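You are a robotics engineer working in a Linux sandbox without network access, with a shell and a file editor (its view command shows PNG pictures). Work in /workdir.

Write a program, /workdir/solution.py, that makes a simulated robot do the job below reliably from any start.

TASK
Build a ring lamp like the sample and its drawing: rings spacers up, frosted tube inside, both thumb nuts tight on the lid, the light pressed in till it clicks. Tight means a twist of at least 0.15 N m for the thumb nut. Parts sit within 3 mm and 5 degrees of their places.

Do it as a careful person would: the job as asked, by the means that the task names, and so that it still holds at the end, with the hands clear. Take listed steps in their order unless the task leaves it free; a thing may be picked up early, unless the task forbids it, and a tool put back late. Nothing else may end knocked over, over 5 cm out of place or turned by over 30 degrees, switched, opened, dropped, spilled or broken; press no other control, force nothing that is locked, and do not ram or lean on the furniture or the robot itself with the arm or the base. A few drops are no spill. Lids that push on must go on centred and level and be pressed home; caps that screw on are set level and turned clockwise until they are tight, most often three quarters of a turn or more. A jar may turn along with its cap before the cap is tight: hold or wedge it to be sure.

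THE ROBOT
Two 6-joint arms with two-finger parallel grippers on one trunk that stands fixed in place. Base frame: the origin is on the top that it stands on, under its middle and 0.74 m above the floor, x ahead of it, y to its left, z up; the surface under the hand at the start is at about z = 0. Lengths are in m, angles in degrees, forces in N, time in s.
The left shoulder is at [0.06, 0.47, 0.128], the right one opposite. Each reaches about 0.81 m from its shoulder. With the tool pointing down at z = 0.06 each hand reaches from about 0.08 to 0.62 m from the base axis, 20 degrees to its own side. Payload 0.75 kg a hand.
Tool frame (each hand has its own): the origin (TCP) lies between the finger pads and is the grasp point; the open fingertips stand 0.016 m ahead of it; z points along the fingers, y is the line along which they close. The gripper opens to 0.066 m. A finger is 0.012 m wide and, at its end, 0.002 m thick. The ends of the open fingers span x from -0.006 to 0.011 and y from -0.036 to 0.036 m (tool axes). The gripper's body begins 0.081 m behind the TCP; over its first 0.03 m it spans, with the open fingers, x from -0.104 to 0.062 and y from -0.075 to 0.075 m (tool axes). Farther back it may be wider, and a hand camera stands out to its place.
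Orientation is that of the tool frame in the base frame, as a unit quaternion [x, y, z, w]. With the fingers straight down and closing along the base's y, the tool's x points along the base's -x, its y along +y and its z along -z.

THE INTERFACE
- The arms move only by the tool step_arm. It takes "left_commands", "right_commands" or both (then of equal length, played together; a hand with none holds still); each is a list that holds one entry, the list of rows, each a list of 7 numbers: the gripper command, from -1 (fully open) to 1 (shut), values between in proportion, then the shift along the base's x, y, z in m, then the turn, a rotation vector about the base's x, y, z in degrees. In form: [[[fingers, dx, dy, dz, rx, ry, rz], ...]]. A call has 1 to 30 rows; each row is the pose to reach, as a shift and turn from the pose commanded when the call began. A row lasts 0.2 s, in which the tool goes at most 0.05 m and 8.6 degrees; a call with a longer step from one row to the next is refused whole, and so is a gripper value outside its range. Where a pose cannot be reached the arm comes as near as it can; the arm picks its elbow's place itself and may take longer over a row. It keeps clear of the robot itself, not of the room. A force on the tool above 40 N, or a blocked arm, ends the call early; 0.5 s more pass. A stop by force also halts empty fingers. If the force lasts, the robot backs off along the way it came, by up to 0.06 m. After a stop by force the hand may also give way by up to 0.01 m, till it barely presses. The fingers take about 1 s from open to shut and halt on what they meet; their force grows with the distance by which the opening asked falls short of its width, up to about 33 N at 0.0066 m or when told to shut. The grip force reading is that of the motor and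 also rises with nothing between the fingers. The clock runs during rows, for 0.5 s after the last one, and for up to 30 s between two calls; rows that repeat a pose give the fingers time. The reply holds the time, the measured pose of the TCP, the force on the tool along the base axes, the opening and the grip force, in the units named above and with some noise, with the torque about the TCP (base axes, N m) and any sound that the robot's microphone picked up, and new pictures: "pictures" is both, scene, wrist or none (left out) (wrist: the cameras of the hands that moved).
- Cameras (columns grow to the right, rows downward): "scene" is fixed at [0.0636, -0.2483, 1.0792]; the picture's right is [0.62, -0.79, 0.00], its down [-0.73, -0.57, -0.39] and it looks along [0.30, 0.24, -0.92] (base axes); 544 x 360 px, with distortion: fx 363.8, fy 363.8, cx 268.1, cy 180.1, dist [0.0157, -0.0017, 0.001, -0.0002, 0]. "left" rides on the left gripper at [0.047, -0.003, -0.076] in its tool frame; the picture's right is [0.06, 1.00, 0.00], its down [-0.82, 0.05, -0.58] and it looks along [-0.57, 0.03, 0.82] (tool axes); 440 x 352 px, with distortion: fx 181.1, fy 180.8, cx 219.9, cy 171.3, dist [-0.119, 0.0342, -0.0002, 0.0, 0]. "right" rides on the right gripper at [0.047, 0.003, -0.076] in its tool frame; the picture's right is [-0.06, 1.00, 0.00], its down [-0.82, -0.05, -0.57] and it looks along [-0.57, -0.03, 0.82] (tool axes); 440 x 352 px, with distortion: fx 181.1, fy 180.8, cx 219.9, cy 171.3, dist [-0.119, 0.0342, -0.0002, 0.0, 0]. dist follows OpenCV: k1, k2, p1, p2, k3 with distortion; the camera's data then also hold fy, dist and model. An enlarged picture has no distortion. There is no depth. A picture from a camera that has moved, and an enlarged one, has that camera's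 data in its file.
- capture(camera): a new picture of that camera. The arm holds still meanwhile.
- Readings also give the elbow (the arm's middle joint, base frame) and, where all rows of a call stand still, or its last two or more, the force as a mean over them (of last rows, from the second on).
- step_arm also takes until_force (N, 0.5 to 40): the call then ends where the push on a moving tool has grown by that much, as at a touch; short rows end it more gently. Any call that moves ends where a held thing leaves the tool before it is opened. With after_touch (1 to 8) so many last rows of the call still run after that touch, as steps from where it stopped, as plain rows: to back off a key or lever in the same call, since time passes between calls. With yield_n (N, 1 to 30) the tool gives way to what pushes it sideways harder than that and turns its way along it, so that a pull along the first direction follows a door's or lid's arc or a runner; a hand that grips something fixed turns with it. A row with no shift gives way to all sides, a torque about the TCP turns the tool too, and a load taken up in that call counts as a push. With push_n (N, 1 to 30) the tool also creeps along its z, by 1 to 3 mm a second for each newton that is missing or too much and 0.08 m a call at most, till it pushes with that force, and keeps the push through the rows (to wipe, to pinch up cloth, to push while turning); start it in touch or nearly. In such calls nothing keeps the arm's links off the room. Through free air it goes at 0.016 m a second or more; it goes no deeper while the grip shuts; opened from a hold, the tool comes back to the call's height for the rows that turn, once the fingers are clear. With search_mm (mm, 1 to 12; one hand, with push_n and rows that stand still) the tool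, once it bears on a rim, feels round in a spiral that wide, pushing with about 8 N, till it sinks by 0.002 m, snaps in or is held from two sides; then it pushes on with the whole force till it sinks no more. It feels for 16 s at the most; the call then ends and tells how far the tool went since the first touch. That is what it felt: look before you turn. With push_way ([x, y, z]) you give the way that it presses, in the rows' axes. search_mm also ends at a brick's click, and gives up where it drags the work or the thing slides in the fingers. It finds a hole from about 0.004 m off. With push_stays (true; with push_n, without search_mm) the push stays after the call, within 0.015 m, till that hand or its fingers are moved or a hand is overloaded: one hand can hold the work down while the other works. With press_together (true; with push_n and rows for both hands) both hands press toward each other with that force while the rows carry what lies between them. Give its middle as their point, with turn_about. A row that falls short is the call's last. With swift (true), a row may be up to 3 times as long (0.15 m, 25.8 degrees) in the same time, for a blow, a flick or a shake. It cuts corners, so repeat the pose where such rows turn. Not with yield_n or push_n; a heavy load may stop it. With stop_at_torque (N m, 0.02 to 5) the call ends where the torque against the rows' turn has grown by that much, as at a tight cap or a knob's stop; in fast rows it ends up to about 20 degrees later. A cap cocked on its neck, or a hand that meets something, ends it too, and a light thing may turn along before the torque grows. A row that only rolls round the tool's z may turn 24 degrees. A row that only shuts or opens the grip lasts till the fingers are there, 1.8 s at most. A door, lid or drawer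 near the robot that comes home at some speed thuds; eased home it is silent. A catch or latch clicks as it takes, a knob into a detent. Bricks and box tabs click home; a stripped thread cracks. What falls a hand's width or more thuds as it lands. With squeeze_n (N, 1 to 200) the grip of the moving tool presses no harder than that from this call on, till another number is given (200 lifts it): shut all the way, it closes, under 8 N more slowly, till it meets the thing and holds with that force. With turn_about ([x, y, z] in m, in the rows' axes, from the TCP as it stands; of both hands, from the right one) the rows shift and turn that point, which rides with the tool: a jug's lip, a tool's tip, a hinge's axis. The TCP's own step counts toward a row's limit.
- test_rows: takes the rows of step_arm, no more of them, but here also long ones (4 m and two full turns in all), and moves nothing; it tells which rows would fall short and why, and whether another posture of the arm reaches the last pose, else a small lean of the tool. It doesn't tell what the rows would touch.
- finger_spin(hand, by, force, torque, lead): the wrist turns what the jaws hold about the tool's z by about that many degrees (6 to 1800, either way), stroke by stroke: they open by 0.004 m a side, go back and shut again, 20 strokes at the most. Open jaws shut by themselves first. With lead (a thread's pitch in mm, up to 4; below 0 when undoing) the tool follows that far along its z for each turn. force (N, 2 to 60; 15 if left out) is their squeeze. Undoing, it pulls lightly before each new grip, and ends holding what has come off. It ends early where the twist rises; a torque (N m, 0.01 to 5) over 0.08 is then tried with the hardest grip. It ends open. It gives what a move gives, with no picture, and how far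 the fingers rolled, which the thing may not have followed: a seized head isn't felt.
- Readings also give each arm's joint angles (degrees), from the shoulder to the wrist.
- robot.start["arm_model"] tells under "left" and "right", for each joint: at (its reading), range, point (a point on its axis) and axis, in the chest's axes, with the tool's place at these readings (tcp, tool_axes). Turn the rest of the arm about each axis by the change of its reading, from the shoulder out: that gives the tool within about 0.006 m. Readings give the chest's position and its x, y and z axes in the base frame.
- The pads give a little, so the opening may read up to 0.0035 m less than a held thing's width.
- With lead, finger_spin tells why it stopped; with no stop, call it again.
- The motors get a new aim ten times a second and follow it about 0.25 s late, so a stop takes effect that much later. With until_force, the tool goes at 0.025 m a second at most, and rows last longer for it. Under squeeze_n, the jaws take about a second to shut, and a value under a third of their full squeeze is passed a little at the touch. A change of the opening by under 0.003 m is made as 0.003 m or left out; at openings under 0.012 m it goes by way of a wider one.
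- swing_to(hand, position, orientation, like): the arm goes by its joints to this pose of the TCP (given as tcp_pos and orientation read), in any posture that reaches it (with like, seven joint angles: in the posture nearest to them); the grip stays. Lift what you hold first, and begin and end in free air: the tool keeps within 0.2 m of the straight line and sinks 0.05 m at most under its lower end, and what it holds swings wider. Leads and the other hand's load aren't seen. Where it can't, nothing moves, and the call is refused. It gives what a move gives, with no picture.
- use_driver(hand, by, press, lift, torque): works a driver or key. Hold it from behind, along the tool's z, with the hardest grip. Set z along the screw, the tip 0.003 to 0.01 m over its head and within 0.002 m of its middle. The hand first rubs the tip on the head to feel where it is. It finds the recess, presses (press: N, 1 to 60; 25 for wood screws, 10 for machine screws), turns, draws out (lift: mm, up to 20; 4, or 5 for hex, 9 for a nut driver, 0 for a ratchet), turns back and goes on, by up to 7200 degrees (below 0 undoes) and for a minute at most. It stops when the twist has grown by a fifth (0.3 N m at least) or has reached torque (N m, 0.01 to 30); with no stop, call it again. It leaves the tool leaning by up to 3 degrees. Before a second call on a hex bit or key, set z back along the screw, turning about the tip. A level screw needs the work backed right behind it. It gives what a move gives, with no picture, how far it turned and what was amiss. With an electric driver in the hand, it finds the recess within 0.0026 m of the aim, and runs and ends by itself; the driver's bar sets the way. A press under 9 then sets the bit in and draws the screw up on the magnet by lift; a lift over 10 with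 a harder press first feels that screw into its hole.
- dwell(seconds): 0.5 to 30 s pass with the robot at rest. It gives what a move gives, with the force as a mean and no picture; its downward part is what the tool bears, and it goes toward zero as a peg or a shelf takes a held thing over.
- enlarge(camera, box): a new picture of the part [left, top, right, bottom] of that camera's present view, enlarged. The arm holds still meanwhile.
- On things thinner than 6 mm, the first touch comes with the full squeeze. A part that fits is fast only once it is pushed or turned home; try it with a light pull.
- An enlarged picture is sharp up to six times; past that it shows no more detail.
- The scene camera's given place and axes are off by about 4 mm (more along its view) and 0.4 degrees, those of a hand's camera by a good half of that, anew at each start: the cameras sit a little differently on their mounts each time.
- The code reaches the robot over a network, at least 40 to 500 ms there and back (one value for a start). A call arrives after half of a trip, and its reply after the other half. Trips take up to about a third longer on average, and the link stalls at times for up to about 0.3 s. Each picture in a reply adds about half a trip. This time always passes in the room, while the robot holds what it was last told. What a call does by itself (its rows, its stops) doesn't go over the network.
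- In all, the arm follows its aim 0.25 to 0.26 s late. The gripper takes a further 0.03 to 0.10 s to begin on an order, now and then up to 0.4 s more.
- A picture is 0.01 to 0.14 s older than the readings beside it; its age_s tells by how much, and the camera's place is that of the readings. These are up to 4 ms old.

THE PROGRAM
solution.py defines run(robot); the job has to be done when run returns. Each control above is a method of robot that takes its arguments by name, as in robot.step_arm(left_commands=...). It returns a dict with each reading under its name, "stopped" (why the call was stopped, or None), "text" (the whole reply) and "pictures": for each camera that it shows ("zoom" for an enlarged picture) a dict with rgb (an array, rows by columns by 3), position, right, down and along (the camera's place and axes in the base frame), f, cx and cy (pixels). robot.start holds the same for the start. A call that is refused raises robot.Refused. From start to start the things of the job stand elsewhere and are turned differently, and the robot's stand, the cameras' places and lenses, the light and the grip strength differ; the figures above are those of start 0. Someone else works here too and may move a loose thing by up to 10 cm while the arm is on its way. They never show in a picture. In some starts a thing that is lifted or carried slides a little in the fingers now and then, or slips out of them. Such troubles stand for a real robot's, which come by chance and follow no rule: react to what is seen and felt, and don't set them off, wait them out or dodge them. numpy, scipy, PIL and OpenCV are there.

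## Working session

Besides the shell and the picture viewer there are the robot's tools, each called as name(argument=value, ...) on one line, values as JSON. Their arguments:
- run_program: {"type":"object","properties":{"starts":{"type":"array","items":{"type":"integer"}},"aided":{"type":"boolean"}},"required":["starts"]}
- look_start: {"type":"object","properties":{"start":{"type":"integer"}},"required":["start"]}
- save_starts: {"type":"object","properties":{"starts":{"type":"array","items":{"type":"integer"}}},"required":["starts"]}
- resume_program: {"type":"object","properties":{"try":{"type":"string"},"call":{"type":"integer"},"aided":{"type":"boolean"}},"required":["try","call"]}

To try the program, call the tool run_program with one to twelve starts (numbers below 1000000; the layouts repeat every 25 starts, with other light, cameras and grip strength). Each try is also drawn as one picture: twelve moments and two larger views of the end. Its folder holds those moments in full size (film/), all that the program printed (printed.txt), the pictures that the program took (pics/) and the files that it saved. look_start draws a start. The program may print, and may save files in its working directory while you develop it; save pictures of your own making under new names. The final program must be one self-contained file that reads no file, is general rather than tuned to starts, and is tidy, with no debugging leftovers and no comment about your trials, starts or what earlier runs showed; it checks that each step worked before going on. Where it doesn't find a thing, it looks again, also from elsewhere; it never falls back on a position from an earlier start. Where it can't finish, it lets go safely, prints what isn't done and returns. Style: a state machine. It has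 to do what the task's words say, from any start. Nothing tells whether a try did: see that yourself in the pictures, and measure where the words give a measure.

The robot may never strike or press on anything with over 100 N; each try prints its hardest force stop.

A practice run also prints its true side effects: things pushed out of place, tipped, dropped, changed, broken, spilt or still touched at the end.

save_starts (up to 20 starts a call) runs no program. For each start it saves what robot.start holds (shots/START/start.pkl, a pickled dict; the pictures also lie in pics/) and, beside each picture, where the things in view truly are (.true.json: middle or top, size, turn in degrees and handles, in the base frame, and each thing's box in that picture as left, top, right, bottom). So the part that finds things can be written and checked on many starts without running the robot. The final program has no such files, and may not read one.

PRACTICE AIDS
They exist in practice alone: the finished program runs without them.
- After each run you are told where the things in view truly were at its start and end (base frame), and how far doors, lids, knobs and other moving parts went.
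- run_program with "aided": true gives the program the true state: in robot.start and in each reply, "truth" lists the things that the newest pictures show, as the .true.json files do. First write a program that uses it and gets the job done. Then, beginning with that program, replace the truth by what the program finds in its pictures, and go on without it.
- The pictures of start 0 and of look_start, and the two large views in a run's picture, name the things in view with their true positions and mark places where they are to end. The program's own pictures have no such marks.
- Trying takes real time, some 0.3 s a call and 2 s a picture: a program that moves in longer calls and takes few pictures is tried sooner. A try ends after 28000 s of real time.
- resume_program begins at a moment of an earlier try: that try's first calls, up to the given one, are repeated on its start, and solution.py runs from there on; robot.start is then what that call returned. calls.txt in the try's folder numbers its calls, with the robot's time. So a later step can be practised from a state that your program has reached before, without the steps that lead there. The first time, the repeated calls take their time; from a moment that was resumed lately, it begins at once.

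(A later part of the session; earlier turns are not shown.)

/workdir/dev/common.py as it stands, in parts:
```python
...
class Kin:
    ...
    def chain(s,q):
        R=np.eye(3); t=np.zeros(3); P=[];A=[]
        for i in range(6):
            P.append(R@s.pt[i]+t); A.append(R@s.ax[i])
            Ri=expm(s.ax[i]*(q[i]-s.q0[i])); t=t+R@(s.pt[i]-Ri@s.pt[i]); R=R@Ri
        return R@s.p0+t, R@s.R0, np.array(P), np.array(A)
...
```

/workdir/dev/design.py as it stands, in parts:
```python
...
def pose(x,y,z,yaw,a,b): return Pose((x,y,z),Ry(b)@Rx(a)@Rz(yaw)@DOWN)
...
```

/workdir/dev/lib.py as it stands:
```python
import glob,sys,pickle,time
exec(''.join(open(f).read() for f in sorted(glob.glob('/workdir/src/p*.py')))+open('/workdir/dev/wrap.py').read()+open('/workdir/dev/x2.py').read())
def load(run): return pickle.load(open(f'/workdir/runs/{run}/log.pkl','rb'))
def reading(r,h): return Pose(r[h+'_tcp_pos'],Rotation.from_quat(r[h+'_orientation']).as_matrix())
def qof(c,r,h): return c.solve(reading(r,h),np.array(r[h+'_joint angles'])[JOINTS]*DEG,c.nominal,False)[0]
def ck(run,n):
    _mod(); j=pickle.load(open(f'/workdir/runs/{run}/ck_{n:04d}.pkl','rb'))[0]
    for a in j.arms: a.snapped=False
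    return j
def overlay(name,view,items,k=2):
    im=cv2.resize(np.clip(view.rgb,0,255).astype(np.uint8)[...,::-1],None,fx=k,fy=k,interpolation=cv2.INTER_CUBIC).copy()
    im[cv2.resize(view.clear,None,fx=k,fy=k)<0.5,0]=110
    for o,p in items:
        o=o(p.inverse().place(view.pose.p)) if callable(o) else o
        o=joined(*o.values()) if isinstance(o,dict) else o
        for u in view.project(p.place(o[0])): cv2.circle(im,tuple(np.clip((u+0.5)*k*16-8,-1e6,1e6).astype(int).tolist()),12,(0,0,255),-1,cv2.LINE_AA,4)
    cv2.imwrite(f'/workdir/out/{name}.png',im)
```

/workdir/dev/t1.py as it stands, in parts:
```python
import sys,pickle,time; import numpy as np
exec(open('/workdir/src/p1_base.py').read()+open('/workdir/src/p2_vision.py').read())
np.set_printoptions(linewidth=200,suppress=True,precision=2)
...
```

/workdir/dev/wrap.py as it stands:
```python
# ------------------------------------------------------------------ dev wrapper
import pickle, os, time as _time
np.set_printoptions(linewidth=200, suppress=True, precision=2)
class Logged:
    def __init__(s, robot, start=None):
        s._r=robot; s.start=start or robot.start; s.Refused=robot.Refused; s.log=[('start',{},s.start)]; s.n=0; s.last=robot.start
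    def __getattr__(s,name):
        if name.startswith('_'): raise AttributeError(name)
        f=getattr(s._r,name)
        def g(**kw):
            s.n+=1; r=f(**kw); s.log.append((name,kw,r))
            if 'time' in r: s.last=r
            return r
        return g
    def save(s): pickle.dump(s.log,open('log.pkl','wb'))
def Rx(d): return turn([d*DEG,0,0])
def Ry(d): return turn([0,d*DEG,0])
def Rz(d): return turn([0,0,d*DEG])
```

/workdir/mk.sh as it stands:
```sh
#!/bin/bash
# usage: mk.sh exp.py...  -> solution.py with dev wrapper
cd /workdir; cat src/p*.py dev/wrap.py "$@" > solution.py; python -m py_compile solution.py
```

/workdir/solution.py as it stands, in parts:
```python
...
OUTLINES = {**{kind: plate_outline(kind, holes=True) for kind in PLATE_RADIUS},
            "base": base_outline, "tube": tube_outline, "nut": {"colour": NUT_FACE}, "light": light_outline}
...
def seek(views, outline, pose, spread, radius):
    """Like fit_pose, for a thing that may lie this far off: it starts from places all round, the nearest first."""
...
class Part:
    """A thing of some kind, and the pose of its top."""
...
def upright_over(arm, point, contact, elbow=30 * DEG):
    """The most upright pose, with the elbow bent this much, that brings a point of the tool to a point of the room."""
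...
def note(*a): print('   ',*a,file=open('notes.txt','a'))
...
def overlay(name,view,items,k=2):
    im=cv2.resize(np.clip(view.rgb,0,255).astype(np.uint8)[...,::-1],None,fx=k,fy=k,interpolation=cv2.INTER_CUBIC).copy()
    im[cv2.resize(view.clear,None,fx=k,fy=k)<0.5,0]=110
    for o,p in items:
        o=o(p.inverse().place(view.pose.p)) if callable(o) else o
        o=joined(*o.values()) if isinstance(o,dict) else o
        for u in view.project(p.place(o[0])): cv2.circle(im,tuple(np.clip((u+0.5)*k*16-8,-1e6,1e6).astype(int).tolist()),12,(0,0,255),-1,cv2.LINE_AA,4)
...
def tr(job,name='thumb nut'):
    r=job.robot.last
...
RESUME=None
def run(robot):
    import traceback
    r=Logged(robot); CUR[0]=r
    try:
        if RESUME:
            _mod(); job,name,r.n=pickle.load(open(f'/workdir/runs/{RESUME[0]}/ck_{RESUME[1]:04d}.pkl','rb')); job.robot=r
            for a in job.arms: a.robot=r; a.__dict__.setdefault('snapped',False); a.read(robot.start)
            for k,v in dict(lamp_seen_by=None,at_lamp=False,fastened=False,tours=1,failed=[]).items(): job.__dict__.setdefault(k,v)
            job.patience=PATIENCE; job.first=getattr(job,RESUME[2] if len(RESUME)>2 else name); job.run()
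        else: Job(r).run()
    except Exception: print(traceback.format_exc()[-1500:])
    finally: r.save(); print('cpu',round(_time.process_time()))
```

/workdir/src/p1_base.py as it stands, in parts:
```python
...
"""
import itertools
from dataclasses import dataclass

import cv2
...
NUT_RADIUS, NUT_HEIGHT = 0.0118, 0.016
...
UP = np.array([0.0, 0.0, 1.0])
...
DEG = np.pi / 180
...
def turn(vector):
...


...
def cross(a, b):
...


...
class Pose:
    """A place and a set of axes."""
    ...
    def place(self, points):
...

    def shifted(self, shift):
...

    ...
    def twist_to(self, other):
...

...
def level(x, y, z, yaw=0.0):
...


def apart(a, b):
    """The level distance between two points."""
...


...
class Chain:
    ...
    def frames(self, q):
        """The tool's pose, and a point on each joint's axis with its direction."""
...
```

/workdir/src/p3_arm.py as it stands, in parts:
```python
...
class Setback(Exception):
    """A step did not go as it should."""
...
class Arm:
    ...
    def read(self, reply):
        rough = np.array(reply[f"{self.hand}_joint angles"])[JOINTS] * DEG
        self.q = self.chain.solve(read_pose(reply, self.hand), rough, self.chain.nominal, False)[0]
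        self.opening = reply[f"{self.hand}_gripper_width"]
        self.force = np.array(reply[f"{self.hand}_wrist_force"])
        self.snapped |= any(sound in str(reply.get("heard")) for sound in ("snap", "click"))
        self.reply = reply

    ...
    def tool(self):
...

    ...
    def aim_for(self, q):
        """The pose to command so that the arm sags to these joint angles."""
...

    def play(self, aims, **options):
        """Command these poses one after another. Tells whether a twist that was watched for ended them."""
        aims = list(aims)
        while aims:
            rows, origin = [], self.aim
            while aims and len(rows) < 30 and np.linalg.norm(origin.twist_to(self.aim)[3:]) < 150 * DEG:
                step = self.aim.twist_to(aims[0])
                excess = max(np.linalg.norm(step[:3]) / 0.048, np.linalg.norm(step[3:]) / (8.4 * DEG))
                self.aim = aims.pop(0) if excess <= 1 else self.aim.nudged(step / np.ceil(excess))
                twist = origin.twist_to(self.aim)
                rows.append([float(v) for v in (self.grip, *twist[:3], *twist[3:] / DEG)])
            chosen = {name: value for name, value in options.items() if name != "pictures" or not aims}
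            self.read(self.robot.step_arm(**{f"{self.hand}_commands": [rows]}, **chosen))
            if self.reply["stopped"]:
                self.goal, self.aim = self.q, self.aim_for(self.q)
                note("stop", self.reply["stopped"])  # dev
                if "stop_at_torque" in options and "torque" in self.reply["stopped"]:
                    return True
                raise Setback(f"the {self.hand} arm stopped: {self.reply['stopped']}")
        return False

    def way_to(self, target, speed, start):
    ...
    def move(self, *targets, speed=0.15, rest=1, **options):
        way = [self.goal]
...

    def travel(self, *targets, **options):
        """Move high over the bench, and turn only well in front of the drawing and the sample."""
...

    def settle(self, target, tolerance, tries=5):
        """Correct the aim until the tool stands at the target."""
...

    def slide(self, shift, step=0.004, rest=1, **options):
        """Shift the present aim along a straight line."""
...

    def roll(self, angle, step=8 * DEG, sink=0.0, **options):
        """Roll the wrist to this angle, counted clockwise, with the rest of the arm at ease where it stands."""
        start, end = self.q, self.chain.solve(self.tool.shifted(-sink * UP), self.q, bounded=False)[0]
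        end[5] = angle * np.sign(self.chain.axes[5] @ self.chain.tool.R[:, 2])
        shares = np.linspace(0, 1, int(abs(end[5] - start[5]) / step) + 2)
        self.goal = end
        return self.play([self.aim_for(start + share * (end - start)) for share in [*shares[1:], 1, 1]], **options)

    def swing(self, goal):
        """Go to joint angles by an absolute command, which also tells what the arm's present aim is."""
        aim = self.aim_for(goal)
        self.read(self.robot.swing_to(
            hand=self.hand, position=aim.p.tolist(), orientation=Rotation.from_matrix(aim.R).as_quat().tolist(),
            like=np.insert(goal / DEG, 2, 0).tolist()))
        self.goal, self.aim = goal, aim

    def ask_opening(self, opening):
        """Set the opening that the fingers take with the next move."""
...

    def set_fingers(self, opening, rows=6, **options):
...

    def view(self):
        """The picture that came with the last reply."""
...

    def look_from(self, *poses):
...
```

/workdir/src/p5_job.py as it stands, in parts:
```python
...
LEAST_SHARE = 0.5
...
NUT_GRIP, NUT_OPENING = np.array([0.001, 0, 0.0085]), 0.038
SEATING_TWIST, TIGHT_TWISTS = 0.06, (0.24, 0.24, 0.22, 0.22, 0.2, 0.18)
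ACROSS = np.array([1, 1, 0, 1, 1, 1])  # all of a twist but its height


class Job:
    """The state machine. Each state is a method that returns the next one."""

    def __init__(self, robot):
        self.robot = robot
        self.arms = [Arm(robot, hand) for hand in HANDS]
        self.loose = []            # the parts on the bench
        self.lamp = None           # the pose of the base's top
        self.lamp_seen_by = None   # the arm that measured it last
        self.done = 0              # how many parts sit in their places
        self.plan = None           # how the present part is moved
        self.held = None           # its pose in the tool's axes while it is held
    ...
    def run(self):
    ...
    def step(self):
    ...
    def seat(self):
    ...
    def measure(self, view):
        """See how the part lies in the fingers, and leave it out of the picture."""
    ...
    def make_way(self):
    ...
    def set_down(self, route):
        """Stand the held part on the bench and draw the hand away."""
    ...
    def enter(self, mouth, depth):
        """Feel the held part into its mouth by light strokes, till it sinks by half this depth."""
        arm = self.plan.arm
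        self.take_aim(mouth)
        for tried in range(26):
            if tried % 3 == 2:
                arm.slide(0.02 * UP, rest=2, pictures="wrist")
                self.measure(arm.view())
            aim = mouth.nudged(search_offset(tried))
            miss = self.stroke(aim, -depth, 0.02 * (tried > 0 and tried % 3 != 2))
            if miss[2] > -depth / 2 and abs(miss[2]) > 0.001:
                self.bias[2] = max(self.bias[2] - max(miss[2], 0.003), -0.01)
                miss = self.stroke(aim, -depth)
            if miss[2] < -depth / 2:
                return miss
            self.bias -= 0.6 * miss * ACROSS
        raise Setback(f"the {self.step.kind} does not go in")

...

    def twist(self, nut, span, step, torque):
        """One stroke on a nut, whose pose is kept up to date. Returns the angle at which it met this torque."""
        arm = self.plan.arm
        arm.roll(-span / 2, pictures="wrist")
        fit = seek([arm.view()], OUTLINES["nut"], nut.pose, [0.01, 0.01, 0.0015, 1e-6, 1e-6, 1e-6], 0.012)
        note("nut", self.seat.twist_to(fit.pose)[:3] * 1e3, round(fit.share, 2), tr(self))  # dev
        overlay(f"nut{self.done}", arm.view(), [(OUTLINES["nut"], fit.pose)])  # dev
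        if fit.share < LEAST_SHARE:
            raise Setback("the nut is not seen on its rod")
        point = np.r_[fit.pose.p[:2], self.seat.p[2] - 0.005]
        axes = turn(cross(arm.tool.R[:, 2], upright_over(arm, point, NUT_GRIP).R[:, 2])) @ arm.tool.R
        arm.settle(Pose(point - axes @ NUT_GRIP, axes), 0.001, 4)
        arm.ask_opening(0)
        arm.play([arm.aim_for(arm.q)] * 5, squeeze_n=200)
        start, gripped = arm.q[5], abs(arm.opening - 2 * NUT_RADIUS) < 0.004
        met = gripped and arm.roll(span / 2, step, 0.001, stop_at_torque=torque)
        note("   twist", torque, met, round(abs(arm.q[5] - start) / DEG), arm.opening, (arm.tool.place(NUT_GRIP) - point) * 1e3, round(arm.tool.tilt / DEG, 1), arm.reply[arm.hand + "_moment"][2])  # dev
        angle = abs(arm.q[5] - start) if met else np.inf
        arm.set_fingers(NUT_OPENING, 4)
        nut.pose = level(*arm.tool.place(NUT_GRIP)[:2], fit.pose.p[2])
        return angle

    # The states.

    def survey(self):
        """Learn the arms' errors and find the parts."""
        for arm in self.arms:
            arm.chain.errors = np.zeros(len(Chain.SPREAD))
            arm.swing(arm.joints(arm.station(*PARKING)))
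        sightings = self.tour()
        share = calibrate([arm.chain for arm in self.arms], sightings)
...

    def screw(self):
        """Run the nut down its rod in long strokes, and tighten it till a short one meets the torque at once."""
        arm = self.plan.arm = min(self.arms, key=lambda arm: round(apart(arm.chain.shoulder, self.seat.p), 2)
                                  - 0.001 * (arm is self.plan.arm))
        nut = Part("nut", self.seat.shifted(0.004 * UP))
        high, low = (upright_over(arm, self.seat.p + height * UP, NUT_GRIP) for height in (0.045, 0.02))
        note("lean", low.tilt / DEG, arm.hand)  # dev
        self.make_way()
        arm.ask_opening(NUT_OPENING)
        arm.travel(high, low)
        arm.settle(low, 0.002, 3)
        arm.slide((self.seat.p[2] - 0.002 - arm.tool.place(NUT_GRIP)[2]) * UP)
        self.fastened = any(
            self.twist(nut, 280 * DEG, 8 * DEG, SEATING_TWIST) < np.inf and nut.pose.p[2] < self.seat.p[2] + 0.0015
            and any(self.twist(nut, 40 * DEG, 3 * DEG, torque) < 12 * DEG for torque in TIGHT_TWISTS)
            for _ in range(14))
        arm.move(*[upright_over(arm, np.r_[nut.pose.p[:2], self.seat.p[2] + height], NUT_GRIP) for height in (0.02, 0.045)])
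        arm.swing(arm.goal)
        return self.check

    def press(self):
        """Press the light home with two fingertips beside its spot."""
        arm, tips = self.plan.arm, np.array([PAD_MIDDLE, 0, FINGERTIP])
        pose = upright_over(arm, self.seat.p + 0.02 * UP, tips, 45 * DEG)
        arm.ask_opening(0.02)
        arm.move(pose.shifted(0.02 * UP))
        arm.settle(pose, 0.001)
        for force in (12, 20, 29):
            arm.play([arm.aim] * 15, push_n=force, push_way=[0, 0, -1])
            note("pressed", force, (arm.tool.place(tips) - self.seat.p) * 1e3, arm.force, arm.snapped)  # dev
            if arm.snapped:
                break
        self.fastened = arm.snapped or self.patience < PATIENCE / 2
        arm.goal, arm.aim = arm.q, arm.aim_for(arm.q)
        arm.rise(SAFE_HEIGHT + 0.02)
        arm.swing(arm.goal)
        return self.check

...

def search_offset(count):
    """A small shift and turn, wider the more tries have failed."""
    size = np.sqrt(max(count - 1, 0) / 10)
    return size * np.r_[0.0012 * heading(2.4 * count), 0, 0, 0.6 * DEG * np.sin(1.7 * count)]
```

```bash
cd /workdir; grep -B52 "SETBACK the nut" runs/038_start15/notes.txt | cut -c1-150 | head -34; echo; grep -B52 "SETBACK the medium" runs/038_start23/notes.txt | cut -c1-150 | head -34
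```

```text
       twist 0.24 True 7 0.0226 [ 0.53 -0.81  1.15] 0.4 -0.15
[375] t=1232 step 10 check
    lamp [ 0.66  1.82  0.   -0.    0.    0.89] 0.82 356 [([0.336, 0.031, 0.078], -92.0, 0)] -92.4
    placed [ 0.11  0.21 -0.02 -0.    0.    0.  ] 0.78 113
[377] t=1241 step 11 choose
    plan left nut [0.   4.49 3.51] [ 119.27 -119.27   15.7 ] [ 0.34 -0.01  0.17] [1.   0.7  0.57]
[377] t=1241 step 11 pick
    before [ 0.08 -0.25  0.71 -0.02  0.01  0.  ] 0.92 66
    before [-0.07  0.03  0.   -0.02  0.01  0.  ] 0.96 69
    opening 0.0215 0.0236 [-0.56  0.49 -1.    0.27  0.09 -0.09]
[386] t=1267 step 11 bring
    in hand [ 0.05  0.23  1.33  0.   -0.   -0.  ] 0.78 36
    lamp [-0.01 -0.44  0.    0.    0.   -0.  ] 0.61 86
[389] t=1280 step 11 set_on
    stroke 9.0 0 [ 1.51 -0.12 13.04 -0.33 -0.16  0.29] [0. 0. 0. 0. 0. 0.] [ 3.7 -4.9  2.7]
    stroke 9.0 14 [ 0.7   0.07  9.07  0.07 -0.08  0.28] [-1.36  0.11 -3.64  0.3   0.15 -0.26] [ 3.7 -5.7  3.6]
    stroke -5.0 0 [ 0.13  0.17 -1.85 -0.33 -0.08 -0.15] [-1.78  0.07 -3.68  0.26  0.19 -0.43] [ 5.1 -7.1  8.3]
    stroke -5.0 0 [ 0.14  0.17 -1.92 -0.49 -0.08 -0.14] [-1.78  0.07 -6.68  0.26  0.19 -0.43] [ 4.  -4.6  9.1]
    stroke -5.0 20 [-3.15 -2.21  1.99 -0.5  -0.42 -0.36] [-1.86 -0.03 -6.68  0.55  0.24 -0.35] [ 2.9 -5.  10.1]
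    stroke -5.0 0 [-3.13 -2.3   2.06 -0.91 -0.5  -0.34] [-1.86 -0.03 -9.68  0.55  0.24 -0.35] [ 2.5 -3.9 11.3]
    in hand [-0.07  0.4  -1.97 -0.    0.    0.  ] 0.78 36
    stroke -5.0 0 [-1.53 -0.77 -0.15 -0.17 -0.09 -0.28] [ 0.01  1.35 -9.68  1.1   0.54 -0.14] [ 1.6 -3.6 10. ]
    stroke -5.0 20 [-1.1  -0.67 -0.12 -0.33 -0.26 -0.05] [ 0.93  1.81 -9.68  1.2   0.6   0.03] [ 2.5 -4.6 10.3]
    stroke -5.0 20 [ 1.28  0.27 -0.31  0.15  0.13 -0.04] [ 1.59  2.21 -9.68  1.4   0.75  0.06] [ 2.8 -3.5 11.4]
    in hand [ 0.11 -0.03 -0.31 -0.    0.    0.  ] 0.76 35
    stroke -5.0 0 [ 0.73  0.83 -0.53  0.23 -0.09  0.  ] [ 0.82  2.05 -9.68  1.31  0.67  0.09] [ 2.7 -3.1 10.5]
    stroke -5.0 20 [ 0.05  1.11 -0.71  0.07  0.13 -0.07] [ 0.39  1.55 -9.68  1.17  0.73  0.08] [ 3.4 -4.  10.7]
    stroke -5.0 20 [ 2.5   0.44 -0.59 -0.01 -0.19  0.45] [ 0.35  0.88 -9.68  1.12  0.65  0.12] [ 4.4 -3.8 11.2]
    in hand [ 0.09 -0.03  0.32 -0.   -0.   -0.  ] 0.76 35
    stroke -5.0 0 [ 0.35 -0.55 -0.22 -0.25 -0.06  0.05] [-1.15  0.62 -9.68  1.13  0.76 -0.15] [ 3.2 -2.8 10.2]
    stroke -5.0 20 [ 1.25  0.69 -0.4   0.16  0.34  0.21] [-1.35  0.95 -9.68  1.28  0.8  -0.18] [ 2.9 -3.5 11.2]
    stroke -5.0 20 [ 0.13 -0.07 -0.28  0.07 -0.18  0.22] [-2.11  0.54 -9.68  1.19  0.59 -0.3 ] [ 3.4 -4.5 11.6]
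    in hand [-0.21  0.01 -0.12 -0.    0.    0.  ] 0.69 31
    stroke -5.0 0 [-1.85  0.07 -0.41  0.07 -0.02 -0.25] [-2.18  0.58 -9.68  1.14  0.7  -0.43] [ 2.8 -3.1 11.4]

    in hand [ 0.02  0.11 -0.01 -0.19  0.13 -1.53] 0.61 62
[180] t=700 step 5 check
    lamp [ 0.77 -0.04  0.   -0.   -0.    1.29] 0.62 320 [([0.32, 0.011, 0.078], -84.0, 0)] -83.2
    placed [ 0.02 -0.25 -0.32 -0.13 -0.16 -0.  ] 0.72 165
[182] t=712 step 6 choose
    plan right medium [39.84  0.    8.  ] [127.28 127.28   0.  ] [0.31 0.01 0.17] [0.   0.01 0.18]
[184] t=720 step 6 inspect
    lamp [ 0.26  0.57 -0.   -0.   -0.    0.95] 0.69 356 [([0.32, 0.011, 0.078], -84.0, 0)] -82.3
[186] t=732 step 6 pick
    before [-0.27  0.34  0.05  0.02  0.12  0.13] 0.8 103
    before [ 0.01 -0.06  0.13 -0.04 -0.03  0.04] 0.8 98
    opening 0.0262 0.028 [ 0.45  0.07 -0.28  0.2  -0.18  0.09]
[194] t=754 step 6 bring
    in hand [ 0.23 -0.1  -0.32 -0.24  0.33  0.11] 0.74 74
[196] t=765 step 6 thread
    stroke 9.0 0 [ 2.73 -0.05 15.97  0.62 -0.34 -0.55] [0. 0. 0. 0. 0. 0.] [0.4 1.1 1. ]
    stroke 9.0 14 [ 0.11 -0.41 -0.16 -0.6   0.48  0.11] [-2.46  0.05 -6.27 -0.56  0.31  0.49] [ 6.2 11.   3.6]
    stroke -7.0 0 [ 0.19 -0.01  0.52  0.75 -0.56  0.09] [-2.52  0.3  -0.77 -0.2   0.02  0.42] [5.2 6.  9.1]
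    stroke -7.0 20 [-0.75 -0.31  0.35  0.14 -0.15  0.21] [-2.64  0.3  -0.77 -0.65  0.36  0.37] [3.2 3.7 7.3]
    in hand [ 0.01 -0.   -0.    0.05  0.09 -0.06] 0.76 76
    stroke -7.0 0 [-0.47  0.54  0.17  0.08 -0.07  0.21] [-2.18  0.49 -0.77 -0.74  0.45  0.24] [2.7 4.4 8.7]
    stroke -7.0 20 [-0.2   0.41 -0.09 -0.3   0.24 -0.05] [-1.9   0.16 -0.77 -0.78  0.49  0.12] [3.5 5.9 9.9]
    stroke -7.0 20 [ 0.37  0.28 -0.1  -0.04 -0.08 -0.23] [-1.78 -0.08 -0.77 -0.61  0.35  0.15] [5.1 7.7 8.1]
    in hand [ 0.06 -0.    0.09  0.06  0.2  -0.03] 0.7 70
    stroke -7.0 0 [-0.64  0.87  0.18  0.28 -0.2  -0.06] [-2.   -0.25 -0.77 -0.58  0.4   0.29] [3.8 8.  9.2]
    stroke -7.0 20 [ 0.27 -0.11 -0.08 -0.09  0.11  0.55] [-1.62 -0.77 -0.77 -0.75  0.52  0.32] [4.6 7.2 8.9]
    stroke -7.0 20 [-0.9   0.77 -2.06 -0.11  0.21  0.06] [-1.78 -0.7  -0.77 -0.7   0.45 -0.  ] [3.9 7.4 8.2]
    stroke -7.0 0 [-0.89  0.9  -3.44  0.13  0.12  0.07] [-1.78 -0.7  -3.77 -0.7   0.45 -0.  ] [4.3 6.5 7.9]
    in hand [-0.04 -0.24  2.01  2.14  0.33  0.02] 0.67 67
    stroke -7.0 0 [ 1.32 -2.91  0.12  0.23  0.05 -0.5 ] [-1.25 -1.24 -3.77 -0.77  0.38 -0.04] [ 3.5  7.5 10.2]
    stroke -7.0 20 [-0.45  0.79 -0.55 -0.12 -0.22  0.06] [-2.03  0.5  -3.77 -0.91  0.35  0.25] [ 4.6  6.1 10.4]
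    stroke -7.0 20 [-1.91  2.08 -0.67 -0.02 -0.11  0.48] [-1.77  0.03 -3.77 -0.84  0.48  0.22] [3.3 7.1 9.2]
    in hand [-0.05  0.    0.49  0.44  0.12  0.07] 0.7 69
    stroke -7.0 0 [-0.57  0.17 -0.08  0.08 -0.02 -0.13] [-0.62 -1.22 -3.77 -0.83  0.55 -0.07] [ 3.3  7.1 11. ]
```

```bash
cd /workdir; cat dev/w7.py; python - <<'E'
import pickle
L=pickle.load(open('/workdir/runs/038_start12/log.pkl','rb'))
for n in list(range(226,250))+[272,280,285]:
    T=L[n][2].get('truth',[])
    print(n,[(t['name'][:5],t['centre'],t.get('tilt'),t['yaw']) for t in T if 'tube' in t['name'] or 'base' in t['name']])
E
ls runs/038_start12/o02[2-5]*
```

```text
import sys; A=sys.argv[1:]; sys.argv=['x']; __name__='x'; exec(open('/workdir/dev/lib.py').read())
import os
L=load(A[0]); cks=sorted(int(f[3:7]) for f in os.listdir(f'runs/{A[0]}') if f.startswith('ck_')); j=ck(A[0],cks[0]); a=j.arms[A[3]=='right']
for n in range(int(A[1]),int(A[2])):
    name,kw,r=L[n]; a.read(r); rows=kw.get(a.hand+'_commands',[[[0]*7]])[0]
    print(n,name[:5],len(rows),np.array(rows[-1][1:4])*1e3,'tool',a.tool.p*1e3,'z',a.tool.R[:,2],'q',(a.q/DEG).round(),'w',a.opening,'F',a.force,[(t['centre'],t['tilt']) for t in r.get('truth',[]) if len(A)>4 and A[4] in t['name'] and apart(t['centre'],a.tool.p)<0.15])
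226 [('lamp ', [0.356, 0.005, 0.078], 0, -103.0), ('frost', [0.384, -0.453, 0.055], 0, -77.0)]
227 [('lamp ', [0.356, 0.005, 0.078], 0, -103.0), ('frost', [0.384, -0.453, 0.055], 0, -77.0)]
228 [('lamp ', [0.356, 0.005, 0.078], 0, -103.0), ('frost', [0.384, -0.453, 0.055], 0, -77.0)]
229 [('lamp ', [0.356, 0.005, 0.078], 0, -103.0), ('frost', [0.384, -0.454, 0.055], 0, -77.0)]
230 [('lamp ', [0.356, 0.005, 0.078], 0, -103.0), ('frost', [0.38, -0.454, 0.066], 1, -77.0)]
231 [('lamp ', [0.356, 0.005, 0.078], 0, -103.0), ('frost', [0.383, -0.452, 0.233], 1, -77.0)]
232 [('lamp ', [0.356, 0.005, 0.078], 0, -103.0), ('frost', [0.323, -0.153, 0.239], 17, 157.0)]
233 [('lamp ', [0.356, 0.005, 0.078], 0, -103.0), ('frost', [0.299, -0.093, 0.241], 1, 135.0)]
234 [('lamp ', [0.356, 0.005, 0.078], 0, -103.0), ('frost', [0.357, 0.0, 0.238], 0, 135.0)]
235 [('lamp ', [0.356, 0.005, 0.078], 0, -103.0), ('frost', [0.358, 0.004, 0.19], 1, 135.0)]
236 [('lamp ', [0.356, 0.005, 0.078], 0, -103.0), ('frost', [0.355, 0.005, 0.195], 0, 135.0)]
237 [('lamp ', [0.356, 0.005, 0.078], 0, -103.0), ('frost', [0.354, 0.006, 0.188], 0, 135.0)]
238 [('lamp ', [0.356, 0.005, 0.078], 0, -103.0), ('frost', [0.354, 0.006, 0.188], 0, 135.0)]
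239 [('lamp ', [0.356, 0.005, 0.078], 0, -103.0), ('frost', [0.355, 0.003, 0.187], 2, 135.0)]
240 [('lamp ', [0.356, 0.005, 0.078], 0, -103.0), ('frost', [0.354, 0.001, 0.204], 1, 135.0)]
241 [('lamp ', [0.356, 0.005, 0.078], 0, -103.0), ('frost', [0.354, 0.002, 0.188], 2, 135.0)]
242 [('lamp ', [0.356, 0.005, 0.078], 0, -103.0), ('frost', [0.354, 0.003, 0.187], 3, 135.0)]
243 [('lamp ', [0.356, 0.005, 0.078], 0, -103.0), ('frost', [0.355, 0.001, 0.187], 3, 134.0)]
244 [('lamp ', [0.356, 0.005, 0.078], 0, -103.0), ('frost', [0.354, 0.001, 0.187], 4, 134.0)]
245 [('lamp ', [0.356, 0.005, 0.078], 0, -103.0), ('frost', [0.352, -0.002, 0.201], 3, 134.0)]
246 [('lamp ', [0.356, 0.005, 0.078], 0, -103.0), ('frost', [0.353, 0.005, 0.187], 2, 134.0)]
247 [('lamp ', [0.356, 0.005, 0.078], 0, -103.0), ('frost', [0.353, 0.004, 0.188], 3, 133.0)]
248 [('lamp ', [0.356, 0.005, 0.078], 0, -103.0), ('frost', [0.354, 0.0, 0.187], 5, 133.0)]
249 [('lamp ', [0.356, 0.005, 0.078], 0, -103.0), ('frost', [0.353, -0.002, 0.196], 2, 133.0)]
272 [('lamp ', [0.356, 0.005, 0.078], 0, -103.0), ('frost', [0.357, 0.003, 0.187], 2, 124.0)]
280 [('lamp ', [0.356, 0.005, 0.078], 0, -103.0), ('frost', [0.386, -0.452, 0.069], 2, -88.0)]
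285 [('lamp ', [0.356, 0.005, 0.078], 0, -103.0), ('frost', [0.386, -0.451, 0.055], 0, -88.0)]
runs/038_start12/o0223_lamp8_0.jpg
runs/038_start12/o0223_lamp8_1.jpg
runs/038_start12/o0224_look8.jpg
runs/038_start12/o0225_look8.jpg
runs/038_start12/o0233_beside8.jpg
runs/038_start12/o0233_held8.jpg
runs/038_start12/o0240_held8.jpg
runs/038_start12/o0245_held8.jpg
runs/038_start12/o0249_held8.jpg
runs/038_start12/o0253_held8.jpg
runs/038_start12/o0258_held8.jpg
```

```bash
cd /workdir; python - <<'E'
import pickle
L=pickle.load(open('/workdir/runs/038_start15/log.pkl','rb'))
for n in list(range(386,404))+[430]:
    T=L[n][2].get('truth',[])
    print(n,[(t['name'][:5],t['centre'],t.get('tilt'),t['yaw']) for t in T if ('nut' in t['name'] and t['centre'][1]<0.03) or 'base' in t['name']],L[n][2]['left_gripper_width'])
E
for s in 8 10 12 14 15 16 17 23; do awk '/set_on/{p=1;print;next} /^\[/{p=0} p&&/stroke -5/{printf "%s ", $0 ~ /\[/ ? substr($0,index($0,"["),22) : ""} /screw|press/{if(q)print ""; q=1}' runs/038_start$s/notes.txt | grep -v '^$' | grep -v set_on | cut -c1-200; done
```

```text
386 [('lamp ', [0.336, 0.031, 0.078], 0, -92.0)] 0.0215
387 [('lamp ', [0.336, 0.031, 0.078], 0, -92.0), ('thumb', [0.296, 0.027, 0.193], 18, 74.0)] 0.0215
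388 [('lamp ', [0.336, 0.031, 0.078], 0, -92.0), ('thumb', [0.333, 0.013, 0.193], 0, 155.0)] 0.0215
389 [('lamp ', [0.336, 0.031, 0.078], 0, -92.0), ('thumb', [0.335, -0.002, 0.194], 1, 156.0)] 0.0215
390 [('lamp ', [0.336, 0.031, 0.078], 0, -92.0), ('thumb', [0.336, -0.005, 0.175], 1, 156.0)] 0.0215
391 [('lamp ', [0.336, 0.031, 0.078], 0, -92.0), ('thumb', [0.335, -0.005, 0.171], 0, 156.0)] 0.0215
392 [('lamp ', [0.336, 0.031, 0.078], 0, -92.0), ('thumb', [0.335, -0.005, 0.16], 0, 156.0)] 0.0211
393 [('lamp ', [0.336, 0.031, 0.078], 0, -92.0), ('thumb', [0.335, -0.005, 0.16], 0, 156.0)] 0.0211
394 [('lamp ', [0.333, 0.032, 0.078], 0, -96.0), ('thumb', [0.332, -0.008, 0.164], 2, 155.0)] 0.0215
395 [('lamp ', [0.333, 0.032, 0.078], 0, -96.0), ('thumb', [0.332, -0.008, 0.164], 3, 155.0)] 0.0215
396 [('lamp ', [0.333, 0.032, 0.078], 0, -96.0), ('thumb', [0.33, -0.004, 0.171], 1, 155.0)] 0.0215
397 [('lamp ', [0.333, 0.032, 0.078], 0, -96.0), ('thumb', [0.333, -0.007, 0.164], 2, 155.0)] 0.0215
398 [('lamp ', [0.333, 0.032, 0.078], 0, -96.0), ('thumb', [0.334, -0.006, 0.164], 2, 155.0)] 0.0215
399 [('lamp ', [0.333, 0.032, 0.078], 0, -96.0), ('thumb', [0.335, -0.005, 0.164], 1, 156.0)] 0.0211
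400 [('lamp ', [0.333, 0.032, 0.078], 0, -96.0), ('thumb', [0.334, -0.003, 0.173], 0, 155.0)] 0.0211
401 [('lamp ', [0.333, 0.032, 0.078], 0, -96.0), ('thumb', [0.336, -0.005, 0.164], 1, 156.0)] 0.0211
402 [('lamp ', [0.333, 0.032, 0.078], 0, -96.0), ('thumb', [0.335, -0.004, 0.164], 1, 155.0)] 0.0211
403 [('lamp ', [0.333, 0.032, 0.078], 0, -96.0), ('thumb', [0.337, -0.006, 0.164], 1, 156.0)] 0.0211
430 [('lamp ', [0.333, 0.031, 0.078], 0, -96.0), ('thumb', [0.267, 0.027, 0.186], 18, 1.0)] 0.0211
[ 1.34 -0.7  -4.52 -0. 
[ 0.69 -0.14 -3.52  0. 
[-0.   -0.4  -3.47 -0. 
[-0.09 -0.   -3.43 -0. 
[ 0.38  0.11 -1.14  0. [ 0.27 -0.08 -1.27  0. [ 0.35 -0.86 -3.91 -0. 
[ 0.33 -0.24 -4.76  0. 
[ 0.13  1.05 -4.39  0. 
[ 0.15  0.15 -3.25  0. 
[ 0.25  0.48 -3.28  0. 
[-0.28  0.29 -3.11  0. 
[ 0.27 -0.84 -3.81 -0. 
[ 0.33 -0.54 -2.73 -0. 
[-0.29  0.27 -7.26  0. 
[-0.2   0.09 -4.23 -0. 
[ 0.64 -0.31 -3.23  0. 
[-0.34  0.58 -1.25  0. [-1.14  0.58 -4.55  0. 
[-1.48 -0.34 -3.69  0. 
```

```bash
cd /workdir; python - <<'E'
def sub(p,a,b):
    s=open(p).read(); assert s.count(a)==1,(p,a,s.count(a)); open(p,'w').write(s.replace(a,b))
def between(p,a,b,new):
    s=open(p).read(); i=s.index(a); j=s.index(b,i); open(p,'w').write(s[:i]+new+s[j:])
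A='src/p3_arm.py'; J='src/p5_job.py'
sub('src/p1_base.py','import itertools\n','import itertools\nfrom contextlib import suppress\n')
sub(A,'''Command these poses one after another. Tells whether a twist that was watched for ended them.''','Command these poses one after another.')
sub(A,'''                if "stop_at_torque" in options and "torque" in self.reply["stopped"]:
                    return True
''','')
sub(A,'''stopped: {self.reply['stopped']}")
        return False
''','''stopped: {self.reply['stopped']}")
''')
sub(A,'''        self.force = np.array(reply[f"{self.hand}_wrist_force"])
''','''        self.moment = np.array(reply[f"{self.hand}_moment"])
        self.force = np.array(reply[f"{self.hand}_wrist_force"])  # dev
''')
between(A,'    def roll(','    def swing(','''    def roll(self, angle, **options):
        """Roll the wrist to this angle, counted clockwise, with the rest of the arm at ease where it stands.

        Returns the twist that the wrist then feels against the roll.
        """
        start, axis = self.q, self.chain.frames(self.q)[2][5]
        self.goal = np.r_[start[:5], angle * np.sign(axis @ self.tool.R[:, 2])]
        way = np.linspace(start, self.goal, int(abs(self.goal[5] - start[5]) / (8 * DEG)) + 2)
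        self.play([self.aim_for(q) for q in [*way[1:], self.goal, self.goal]], **options)
        return np.sign(start[5] - way[-1, 5]) * axis @ self.moment

''')
sub(J,'''SEATING_TWIST, TIGHT_TWISTS = 0.06, (0.24, 0.24, 0.22, 0.22, 0.2, 0.18)
''','''NUT_STROKE = 140 * DEG   # how far the wrist rolls to either side
NUT_STIFFNESS = 0.26     # N m for each radian past the seat
TIGHT_TWIST = 0.2        # N m; the 0.15 that is asked for, with a margin
''')
between(J,'    def twist(','    # The states.','''    def grip_nut(self, nut):
        """Centre the fingers on a nut by the last picture and shut them. Its pose is brought up to date."""
        arm = self.plan.arm
        fit = seek([arm.view()], OUTLINES["nut"], nut.pose, [0.01, 0.01, 0.0015, 1e-6, 1e-6, 1e-6], 0.012)
        note("nut", self.seat.twist_to(fit.pose)[:3] * 1e3, round(fit.share, 2), tr(self))  # dev
        overlay(f"nut{self.done}", arm.view(), [(OUTLINES["nut"], fit.pose)])  # dev
        if fit.share < LEAST_SHARE:
            raise Setback("the nut is not seen on its rod")
        nut.pose, point = fit.pose, np.r_[fit.pose.p[:2], self.seat.p[2] - 0.005]
        axes = turn(cross(arm.tool.R[:, 2], upright_over(arm, point, NUT_GRIP).R[:, 2])) @ arm.tool.R
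        arm.settle(Pose(point - axes @ NUT_GRIP, axes), 0.001, 4)
        arm.ask_opening(0)
        arm.play([arm.aim_for(arm.q)] * 5, squeeze_n=200)
        return abs(arm.opening - 2 * NUT_RADIUS) < 0.004

    def turn_nut(self, twists, friction):
        """Make one stroke, in turns that get shorter as the twists grow. Tells whether three of them were tight."""
        angle = -NUT_STROKE
        while angle < NUT_STROKE:
            angle += np.clip((TIGHT_TWIST - max(twists, default=0)) / NUT_STIFFNESS, 5 * DEG, 40 * DEG)
            twists.append(self.plan.arm.roll(min(angle, NUT_STROKE)) - friction)
            note("   twist", round(angle / DEG), round(twists[-1], 2), round(friction, 3), self.plan.arm.opening, [t[1] for t in tr(self)])  # dev
            if sum(twist > TIGHT_TWIST for twist in twists) >= 3:
                return True
        return False

''')
between(J,'    def screw(','    def press(','''    def screw(self):
        """Run the nut down its rod stroke by stroke, till it sits on the lid and the wrist feels it tight."""
        arm = self.plan.arm = min(self.arms, key=lambda arm: (round(apart(arm.chain.shoulder, self.seat.p), 2),
                                                              arm is not self.plan.arm))
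        nut, frictions, twists = Part("nut", self.seat.shifted(0.004 * UP)), [], []

        def above(height):
            return upright_over(arm, np.r_[nut.pose.p[:2], self.seat.p[2] + height], NUT_GRIP)

        note("lean", round(above(0).tilt / DEG), arm.hand)  # dev
        self.make_way()
        arm.ask_opening(NUT_OPENING)
        arm.travel(above(0.045), above(0.02))
        arm.settle(above(0.02), 0.002, 3)
        arm.slide((self.seat.p[2] - 0.002 - arm.tool.place(NUT_GRIP)[2]) * UP)
        self.fastened = False
        while not self.fastened and len(frictions) < 14:
            frictions.append(arm.roll(-NUT_STROKE, pictures="wrist"))
            gripped = self.grip_nut(nut)
            low = nut.pose.p[2] < self.seat.p[2] + 0.0016
            self.fastened = gripped and self.turn_nut(twists if low else [], np.median(frictions)) and low
            arm.set_fingers(NUT_OPENING, 4)
            nut.pose = level(*arm.tool.place(NUT_GRIP)[:2], nut.pose.p[2])
        arm.move(above(0.02), above(0.045))
        arm.swing(arm.goal)
        return self.check

''')
sub(J,'''                arm.swing(arm.goal)
                self.set_down(self.plan.source)
''','''                arm.swing(arm.goal)
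                with suppress(Setback):
                    self.measure(arm.look_from(self.plan.source.way[-1]))
                self.set_down(self.plan.source)
''')
sub(J,'for tried in range(26):','for tried in range(9 if self.step.kind == "tube" else 18):')
sub(J,'if miss[2] > -depth / 2 and abs(miss[2]) > 0.001:','if miss[2] > -depth / 2 and abs(miss[2]) > 0.001 and np.hypot(*miss[:2]) < 0.0015:')
s=open(J).read(); i=s.index('\n\ndef search_offset'); f=s[i:]; s=s[:i]
f=f.replace('0.6 * DEG','DEG').replace('/ 10)','/ 8)')
s=s.replace('\n\nclass Job:',f.rstrip('\n')+'\n\n\nclass Job:')
open(J,'w').write(s)
E
cat > dev/z9.py <<'E'
E
cat > mkfinal.sh <<'E'
#!/bin/bash
# the clean program -> solution.py
cd /workdir; { cat src/p*.py | grep -v '# dev$'; printf '\n\ndef run(robot):\n    Job(robot).run()\n'; } | python -c "
import sys,re
s=re.sub(r'\n{4,}','\n\n\n',sys.stdin.read()); open('solution.py','w').write(s)"; python -m py_compile solution.py && awk 'length>120{print FILENAME": "FNR": "length}' solution.py; python -m pyflakes solution.py 2>/dev/null; wc -l solution.py
E
chmod +x mkfinal.sh; ./mkfinal.sh; sed -n 1,28p src/p5_job.py; tail -5 src/p5_job.py; grep '^\[' runs/038_start17/notes.txt | tail -18; ls runs/038_start17/ck_03* runs/038_start17/ck_04*
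```

```text
solution.py: 960: 122
1714 solution.py
# -------------------------------------------------------------------- the job

# Where the hands look from: x, y to the arm's own side, z, and yaw, roll and pitch in degrees.
STATIONS = [(0.26, 0.33, 0.22, 60, -25, -25), (0.26, 0.15, 0.22, 60, 25, -25), (0.26, 0.02, 0.25, 60, -15, 15),
            (0.32, 0.05, 0.23, 0, 0, 0), (0.20, 0.19, 0.22, 15, -25, 25), (0.28, 0.25, 0.20, -60, 25, -25),
            (0.36, 0.11, 0.25, -120, 25, -25), (0.25, 0.04, 0.25, -150, -25, -25), (0.28, 0.24, 0.20, -165, 25, -25),
            (0.38, 0.33, 0.19, -135, -15, 25), (0.30, 0.45, 0.22, -30, 10, 20), (0.38, 0.42, 0.22, 0, 0, 0),
            (0.24, 0.52, 0.30, 70, 0, 0), (0.38, 0.50, 0.30, 165, 0, 0), (0.39, 0.14, 0.24, 170, 0, -20)]
PARKING = (0.27, 0.40, 0.25)
PATIENCE = 45  # so many states may pass before the next part has to sit in its place
LEAST_SHARE = 0.5
ELBOW_ROOM = 0.19
NUT_GRIP, NUT_OPENING = np.array([0.001, 0, 0.0085]), 0.038
NUT_STROKE = 140 * DEG   # how far the wrist rolls to either side
NUT_STIFFNESS = 0.26     # N m for each radian past the seat
TIGHT_TWIST = 0.2        # N m; the 0.15 that is asked for, with a margin
ACROSS = np.array([1, 1, 0, 1, 1, 1])  # all of a twist but its height


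def search_offset(count):
    """A small shift and turn, wider the more tries have failed."""
    size = np.sqrt(max(count - 1, 0) / 8)
    return size * np.r_[0.0012 * heading(2.4 * count), 0, 0, DEG * np.sin(1.7 * count)]


class Job:
    """The state machine. Each state is a method that returns the next one."""

        return self.check if self.at_lamp else self.search if self.lamp else self.survey

    def finish(self):
        for arm in self.arms:
            self.park(arm)
[288] t=951 step 10 set_on
[304] t=984 step 10 screw
[418] t=1265 step 10 check
[420] t=1273 step 11 choose
[422] t=1284 step 11 inspect
[424] t=1294 step 11 pick
[433] t=1316 step 11 bring
[436] t=1329 step 11 set_on
[441] t=1339 step 11 screw
[534] t=1581 step 11 check
[536] t=1590 step 12 choose
[536] t=1590 step 12 pick
[544] t=1611 step 12 bring
[547] t=1622 step 12 set_on
[552] t=1632 step 12 press
[563] t=1655 step 12 check
[565] t=1664 step 13 choose
[565] t=1664 step 13 finish
runs/038_start17/ck_0304.pkl
runs/038_start17/ck_0418.pkl
runs/038_start17/ck_0420.pkl
runs/038_start17/ck_0433.pkl
runs/038_start17/ck_0441.pkl
```

```bash
cd /workdir; cat > dev/r.py <<'E'
RESUME=('038_start17',304,'screw')
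_choose=Job.choose
def choose(self):
    if self.done==12:
        for d in (10,11):
            self.done=d; note('RECHECK',d); self.screw()
        return None
    return _choose(self)
Job.choose=choose
E
./mk.sh dev/x2.py dev/r.py
```

```text
(no output)
```

resume_program(try="038_start17", call=304, aided=true)

```text
start 17: the program ran to its end; ended at 2258 s after 317 calls; force stops 0; side effects: none; picture: runs/040_start17/film.png
truly, at the start (base frame, m): lamp base middle [0.329, 0.021, 0.078], turned -93.0 degrees; frosted tube middle [0.445, -0.438, 0.055], turned -117.0 degrees; lamp lid middle [0.364, 0.469, 0.005], turned 6.0 degrees; small lamp ring middle [0.263, -0.135, 0.007], turned -91.0 degrees; medium lamp ring middle [0.199, 0.337, 0.007], turned -110.0 degrees; large lamp ring middle [0.47, -0.139, 0.007], turned -68.0 degrees; widest lamp ring middle [0.45, 0.21, 0.007], turned -2.0 degrees; widest lamp ring middle [0.242, -0.312, 0.007], turned -113.0 degrees; large lamp ring middle [0.445, 0.392, 0.007], turned -37.0 degrees; medium lamp ring middle [0.494, -0.308, 0.007], turned -54.0 degrees; small lamp ring middle [0.299, 0.167, 0.007], turned -167.0 degrees; thumb nut middle [0.229, 0.03, 0.008], turned -87.0 degrees; thumb nut middle [0.192, -0.026, 0.008], turned -76.0 degrees; lamp light middle [0.352, -0.078, 0.018], turned -61.0 degrees
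truly, at the end (base frame, m): lamp base middle [0.329, 0.021, 0.078], turned -93.0 degrees; frosted tube middle [0.331, 0.02, 0.081], turned -149.0 degrees; lamp lid middle [0.33, 0.022, 0.142], turned 87.0 degrees; small lamp ring middle [0.33, 0.02, 0.131], turned -93.0 degrees; medium lamp ring middle [0.33, 0.021, 0.047], turned 87.0 degrees; large lamp ring middle [0.329, 0.021, 0.103], turned 87.0 degrees; widest lamp ring middle [0.33, 0.021, 0.089], turned -93.0 degrees; widest lamp ring middle [0.33, 0.021, 0.075], turned -93.0 degrees; large lamp ring middle [0.33, 0.021, 0.061], turned 87.0 degrees; medium lamp ring middle [0.33, 0.022, 0.117], turned -92.0 degrees; small lamp ring middle [0.33, 0.021, 0.033], turned 87.0 degrees; thumb nut middle [0.438, 0.206, 0.011], turned 75.0 degrees; thumb nut middle [0.568, 0.13, 0.008], turned -31.0 degrees; lamp light middle [0.163, -0.2, 0.018], turned 44.0 degrees; large engraved plate middle [0.195, -0.78, 0.064], turned -90.0 degrees; large drilled plate middle [0.327, -0.78, 0.057], turned -90.0 degrees
Setback: the nut is not seen on its rod
Setback: the nut is not in its place
Setback: the nut is not seen on its rod
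Setback: the nut is not in its place
Setback: the nut lies where no hand can take it
Setback: no nut is to be seen
Setback: the nut lies where no hand can take it
Setback: no nut is to be seen
Not done: these parts are not in place: nut, nut, light
cpu 164
```

```bash
cd /workdir; cut -c1-160 runs/040_start17/notes.txt | head -70
```

```text
[304] t=984 step 10 screw
    lean 0 left
    nut [-0.77  1.03  4.54] 0.86 [([0.329, 0.021, 0.078], -93.0, 0), ([0.331, 0.057, 0.16], 25.0, 0)]
       twist -100 0.01 0.061 0.022 [-93.0, -14.0]
       twist -60 -0.02 0.061 0.022 [-93.0, -54.0]
       twist -20 0.0 0.061 0.022 [-93.0, -95.0]
       twist 20 -0.02 0.061 0.022 [-93.0, -135.0]
       twist 60 0.02 0.061 0.022 [-93.0, -175.0]
       twist 100 -0.01 0.061 0.022 [-93.0, 145.0]
       twist 140 0.01 0.061 0.022 [-93.0, 105.0]
       twist 180 0.03 0.061 0.022 [-93.0, 105.0]
    nut [-0.77  1.34  4.46] 0.9 [([0.329, 0.021, 0.078], -93.0, 0), ([0.331, 0.057, 0.16], 102.0, 0)]
       twist -100 -0.01 0.065 0.0211 [-93.0, 66.0]
       twist -60 -0.02 0.065 0.0211 [-93.0, 26.0]
       twist -20 -0.01 0.065 0.0211 [-93.0, -14.0]
       twist 20 0.02 0.065 0.0211 [-93.0, -54.0]
       twist 60 -0.03 0.065 0.0211 [-93.0, -94.0]
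       twist 100 -0.01 0.065 0.0211 [-93.0, -134.0]
       twist 140 -0.01 0.065 0.0211 [-93.0, -174.0]
    nut [-0.85 -8.86  4.13] 0.25 [([0.329, 0.021, 0.078], -93.0, 0)]
    SETBACK the nut is not seen on its rod
[337] t=1054 step 10 recover
[344] t=1067 step 10 check
    lamp [0.37 0.34 0.   0.   0.   0.98] 0.45 196 [([0.329, 0.021, 0.078], -93.0, 0)] -92.6
    lamp [0.3  0.37 0.   0.   0.   1.56] 0.65 218 [([0.329, 0.021, 0.078], -93.0, 0)] -92.0
    placed [-0.48 -0.99 -7.18 -0.    0.   -0.  ] 0.19 28
    SETBACK the nut is not in its place
[346] t=1077 step 10 recover
[352] t=1090 step 10 search
    seen nut 0.95 [562.62 134.41  16.  ] [ 0. -0. -0.] 0.83 289
    seen light 0.93 [ 160.48 -198.92   36.  ] [-0. -0. -0.] 0.74 237
    seen nut 0.92 [223.99  31.74  16.  ] [ 0. -0.  0.] 0.88 295
[392] t=1264 step 10 choose
    plan left nut [0.   5.09 3.59] [ 116.4  -116.4    20.53] [0.33 0.06 0.17] [1.78 0.67 0.48]
[392] t=1264 step 10 inspect
    lamp [-0.24  0.13  0.   -0.   -0.   -0.21] 0.66 219 [([0.329, 0.021, 0.078], -93.0, 0)] -92.2
[394] t=1304 step 10 pick
    before [ 0.05  0.13 -0.25 -0.02 -0.07 -0.  ] 0.89 64
    before [-0.22  0.18 -0.17  0.03 -0.09  0.  ] 0.82 59
    opening 0.0212 0.0236 [ 1.46  0.62 -0.23  0.07 -0.48  0.07]
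[403] t=1326 step 10 bring
    in hand [ 0.14 -0.05  0.43 -0.   -0.   -0.  ] 0.72 33
    lamp [ 0.08 -0.38  0.   -0.   -0.   -0.  ] 0.56 84
[406] t=1341 step 10 set_on
    stroke 9.0 0 [ 1.26  1.25 15.05 -0.62 -0.58  0.26] [0. 0. 0. 0. 0. 0.] [ 0.9 -1.4  2.4]
    stroke 9.0 14 [ 0.52 -0.37 12.32  0.11 -0.18  0.4 ] [-1.13 -1.12 -5.45  0.56  0.52 -0.23] [0.  0.4 1.4]
    stroke -5.0 0 [-0.1  -0.23 -0.92 -0.42  0.06 -0.38] [-1.44 -0.9  -7.44  0.49  0.63 -0.47] [ 2.6 -1.  11.3]
    stroke -5.0 20 [-0.19  0.34 -3.76  0.16  0.22 -0.41] [-1.38 -0.76 -7.44  0.74  0.59 -0.25] [1.9 0.2 8.4]
[412] t=1354 step 10 screw
    lean 0 left
    nut [-0.16  1.52  4.18] 0.84 [([0.329, 0.021, 0.078], -93.0, 0), ([0.331, 0.057, 0.16], 168.0, 0)]
       twist -100 -0.0 0.074 0.0226 [-93.0, 129.0]
       twist -60 0.01 0.074 0.0226 [-93.0, 89.0]
       twist -20 -0.02 0.074 0.0226 [-93.0, 49.0]
       twist 20 -0.01 0.074 0.0226 [-93.0, 9.0]
       twist 60 0.0 0.074 0.0226 [-93.0, -31.0]
       twist 100 -0.01 0.074 0.0226 [-93.0, -71.0]
       twist 140 0.02 0.074 0.0226 [-93.0, -111.0]
    nut [ 0.26 -8.86  4.46] 0.21 [([0.329, 0.021, 0.078], -93.0, 0)]
    SETBACK the nut is not seen on its rod
[430] t=1396 step 10 recover
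[437] t=1410 step 10 check
    lamp [ 0.21  1.25  0.    0.   -0.   -0.8 ] 0.48 207 [([0.329, 0.021, 0.078], -93.0, 0)] -93.0
    lamp [ 0.23  1.22  0.    0.    0.   -1.27] 0.61 204 [([0.329, 0.021, 0.078], -93.0, 0)] -93.5
    placed [-1.01 -1.48 -6.16  0.   -0.   -0.  ] 0.16 23
    SETBACK the nut is not in its place
[439] t=1420 step 10 recover
[445] t=1433 step 10 search
    seen light 0.92 [ 160.19 -198.85   36.  ] [-0. -0.  0.] 0.83 365
    seen nut 0.84 [562.64 134.74  16.  ] [ 0. -0.  0.] 0.83 258
```

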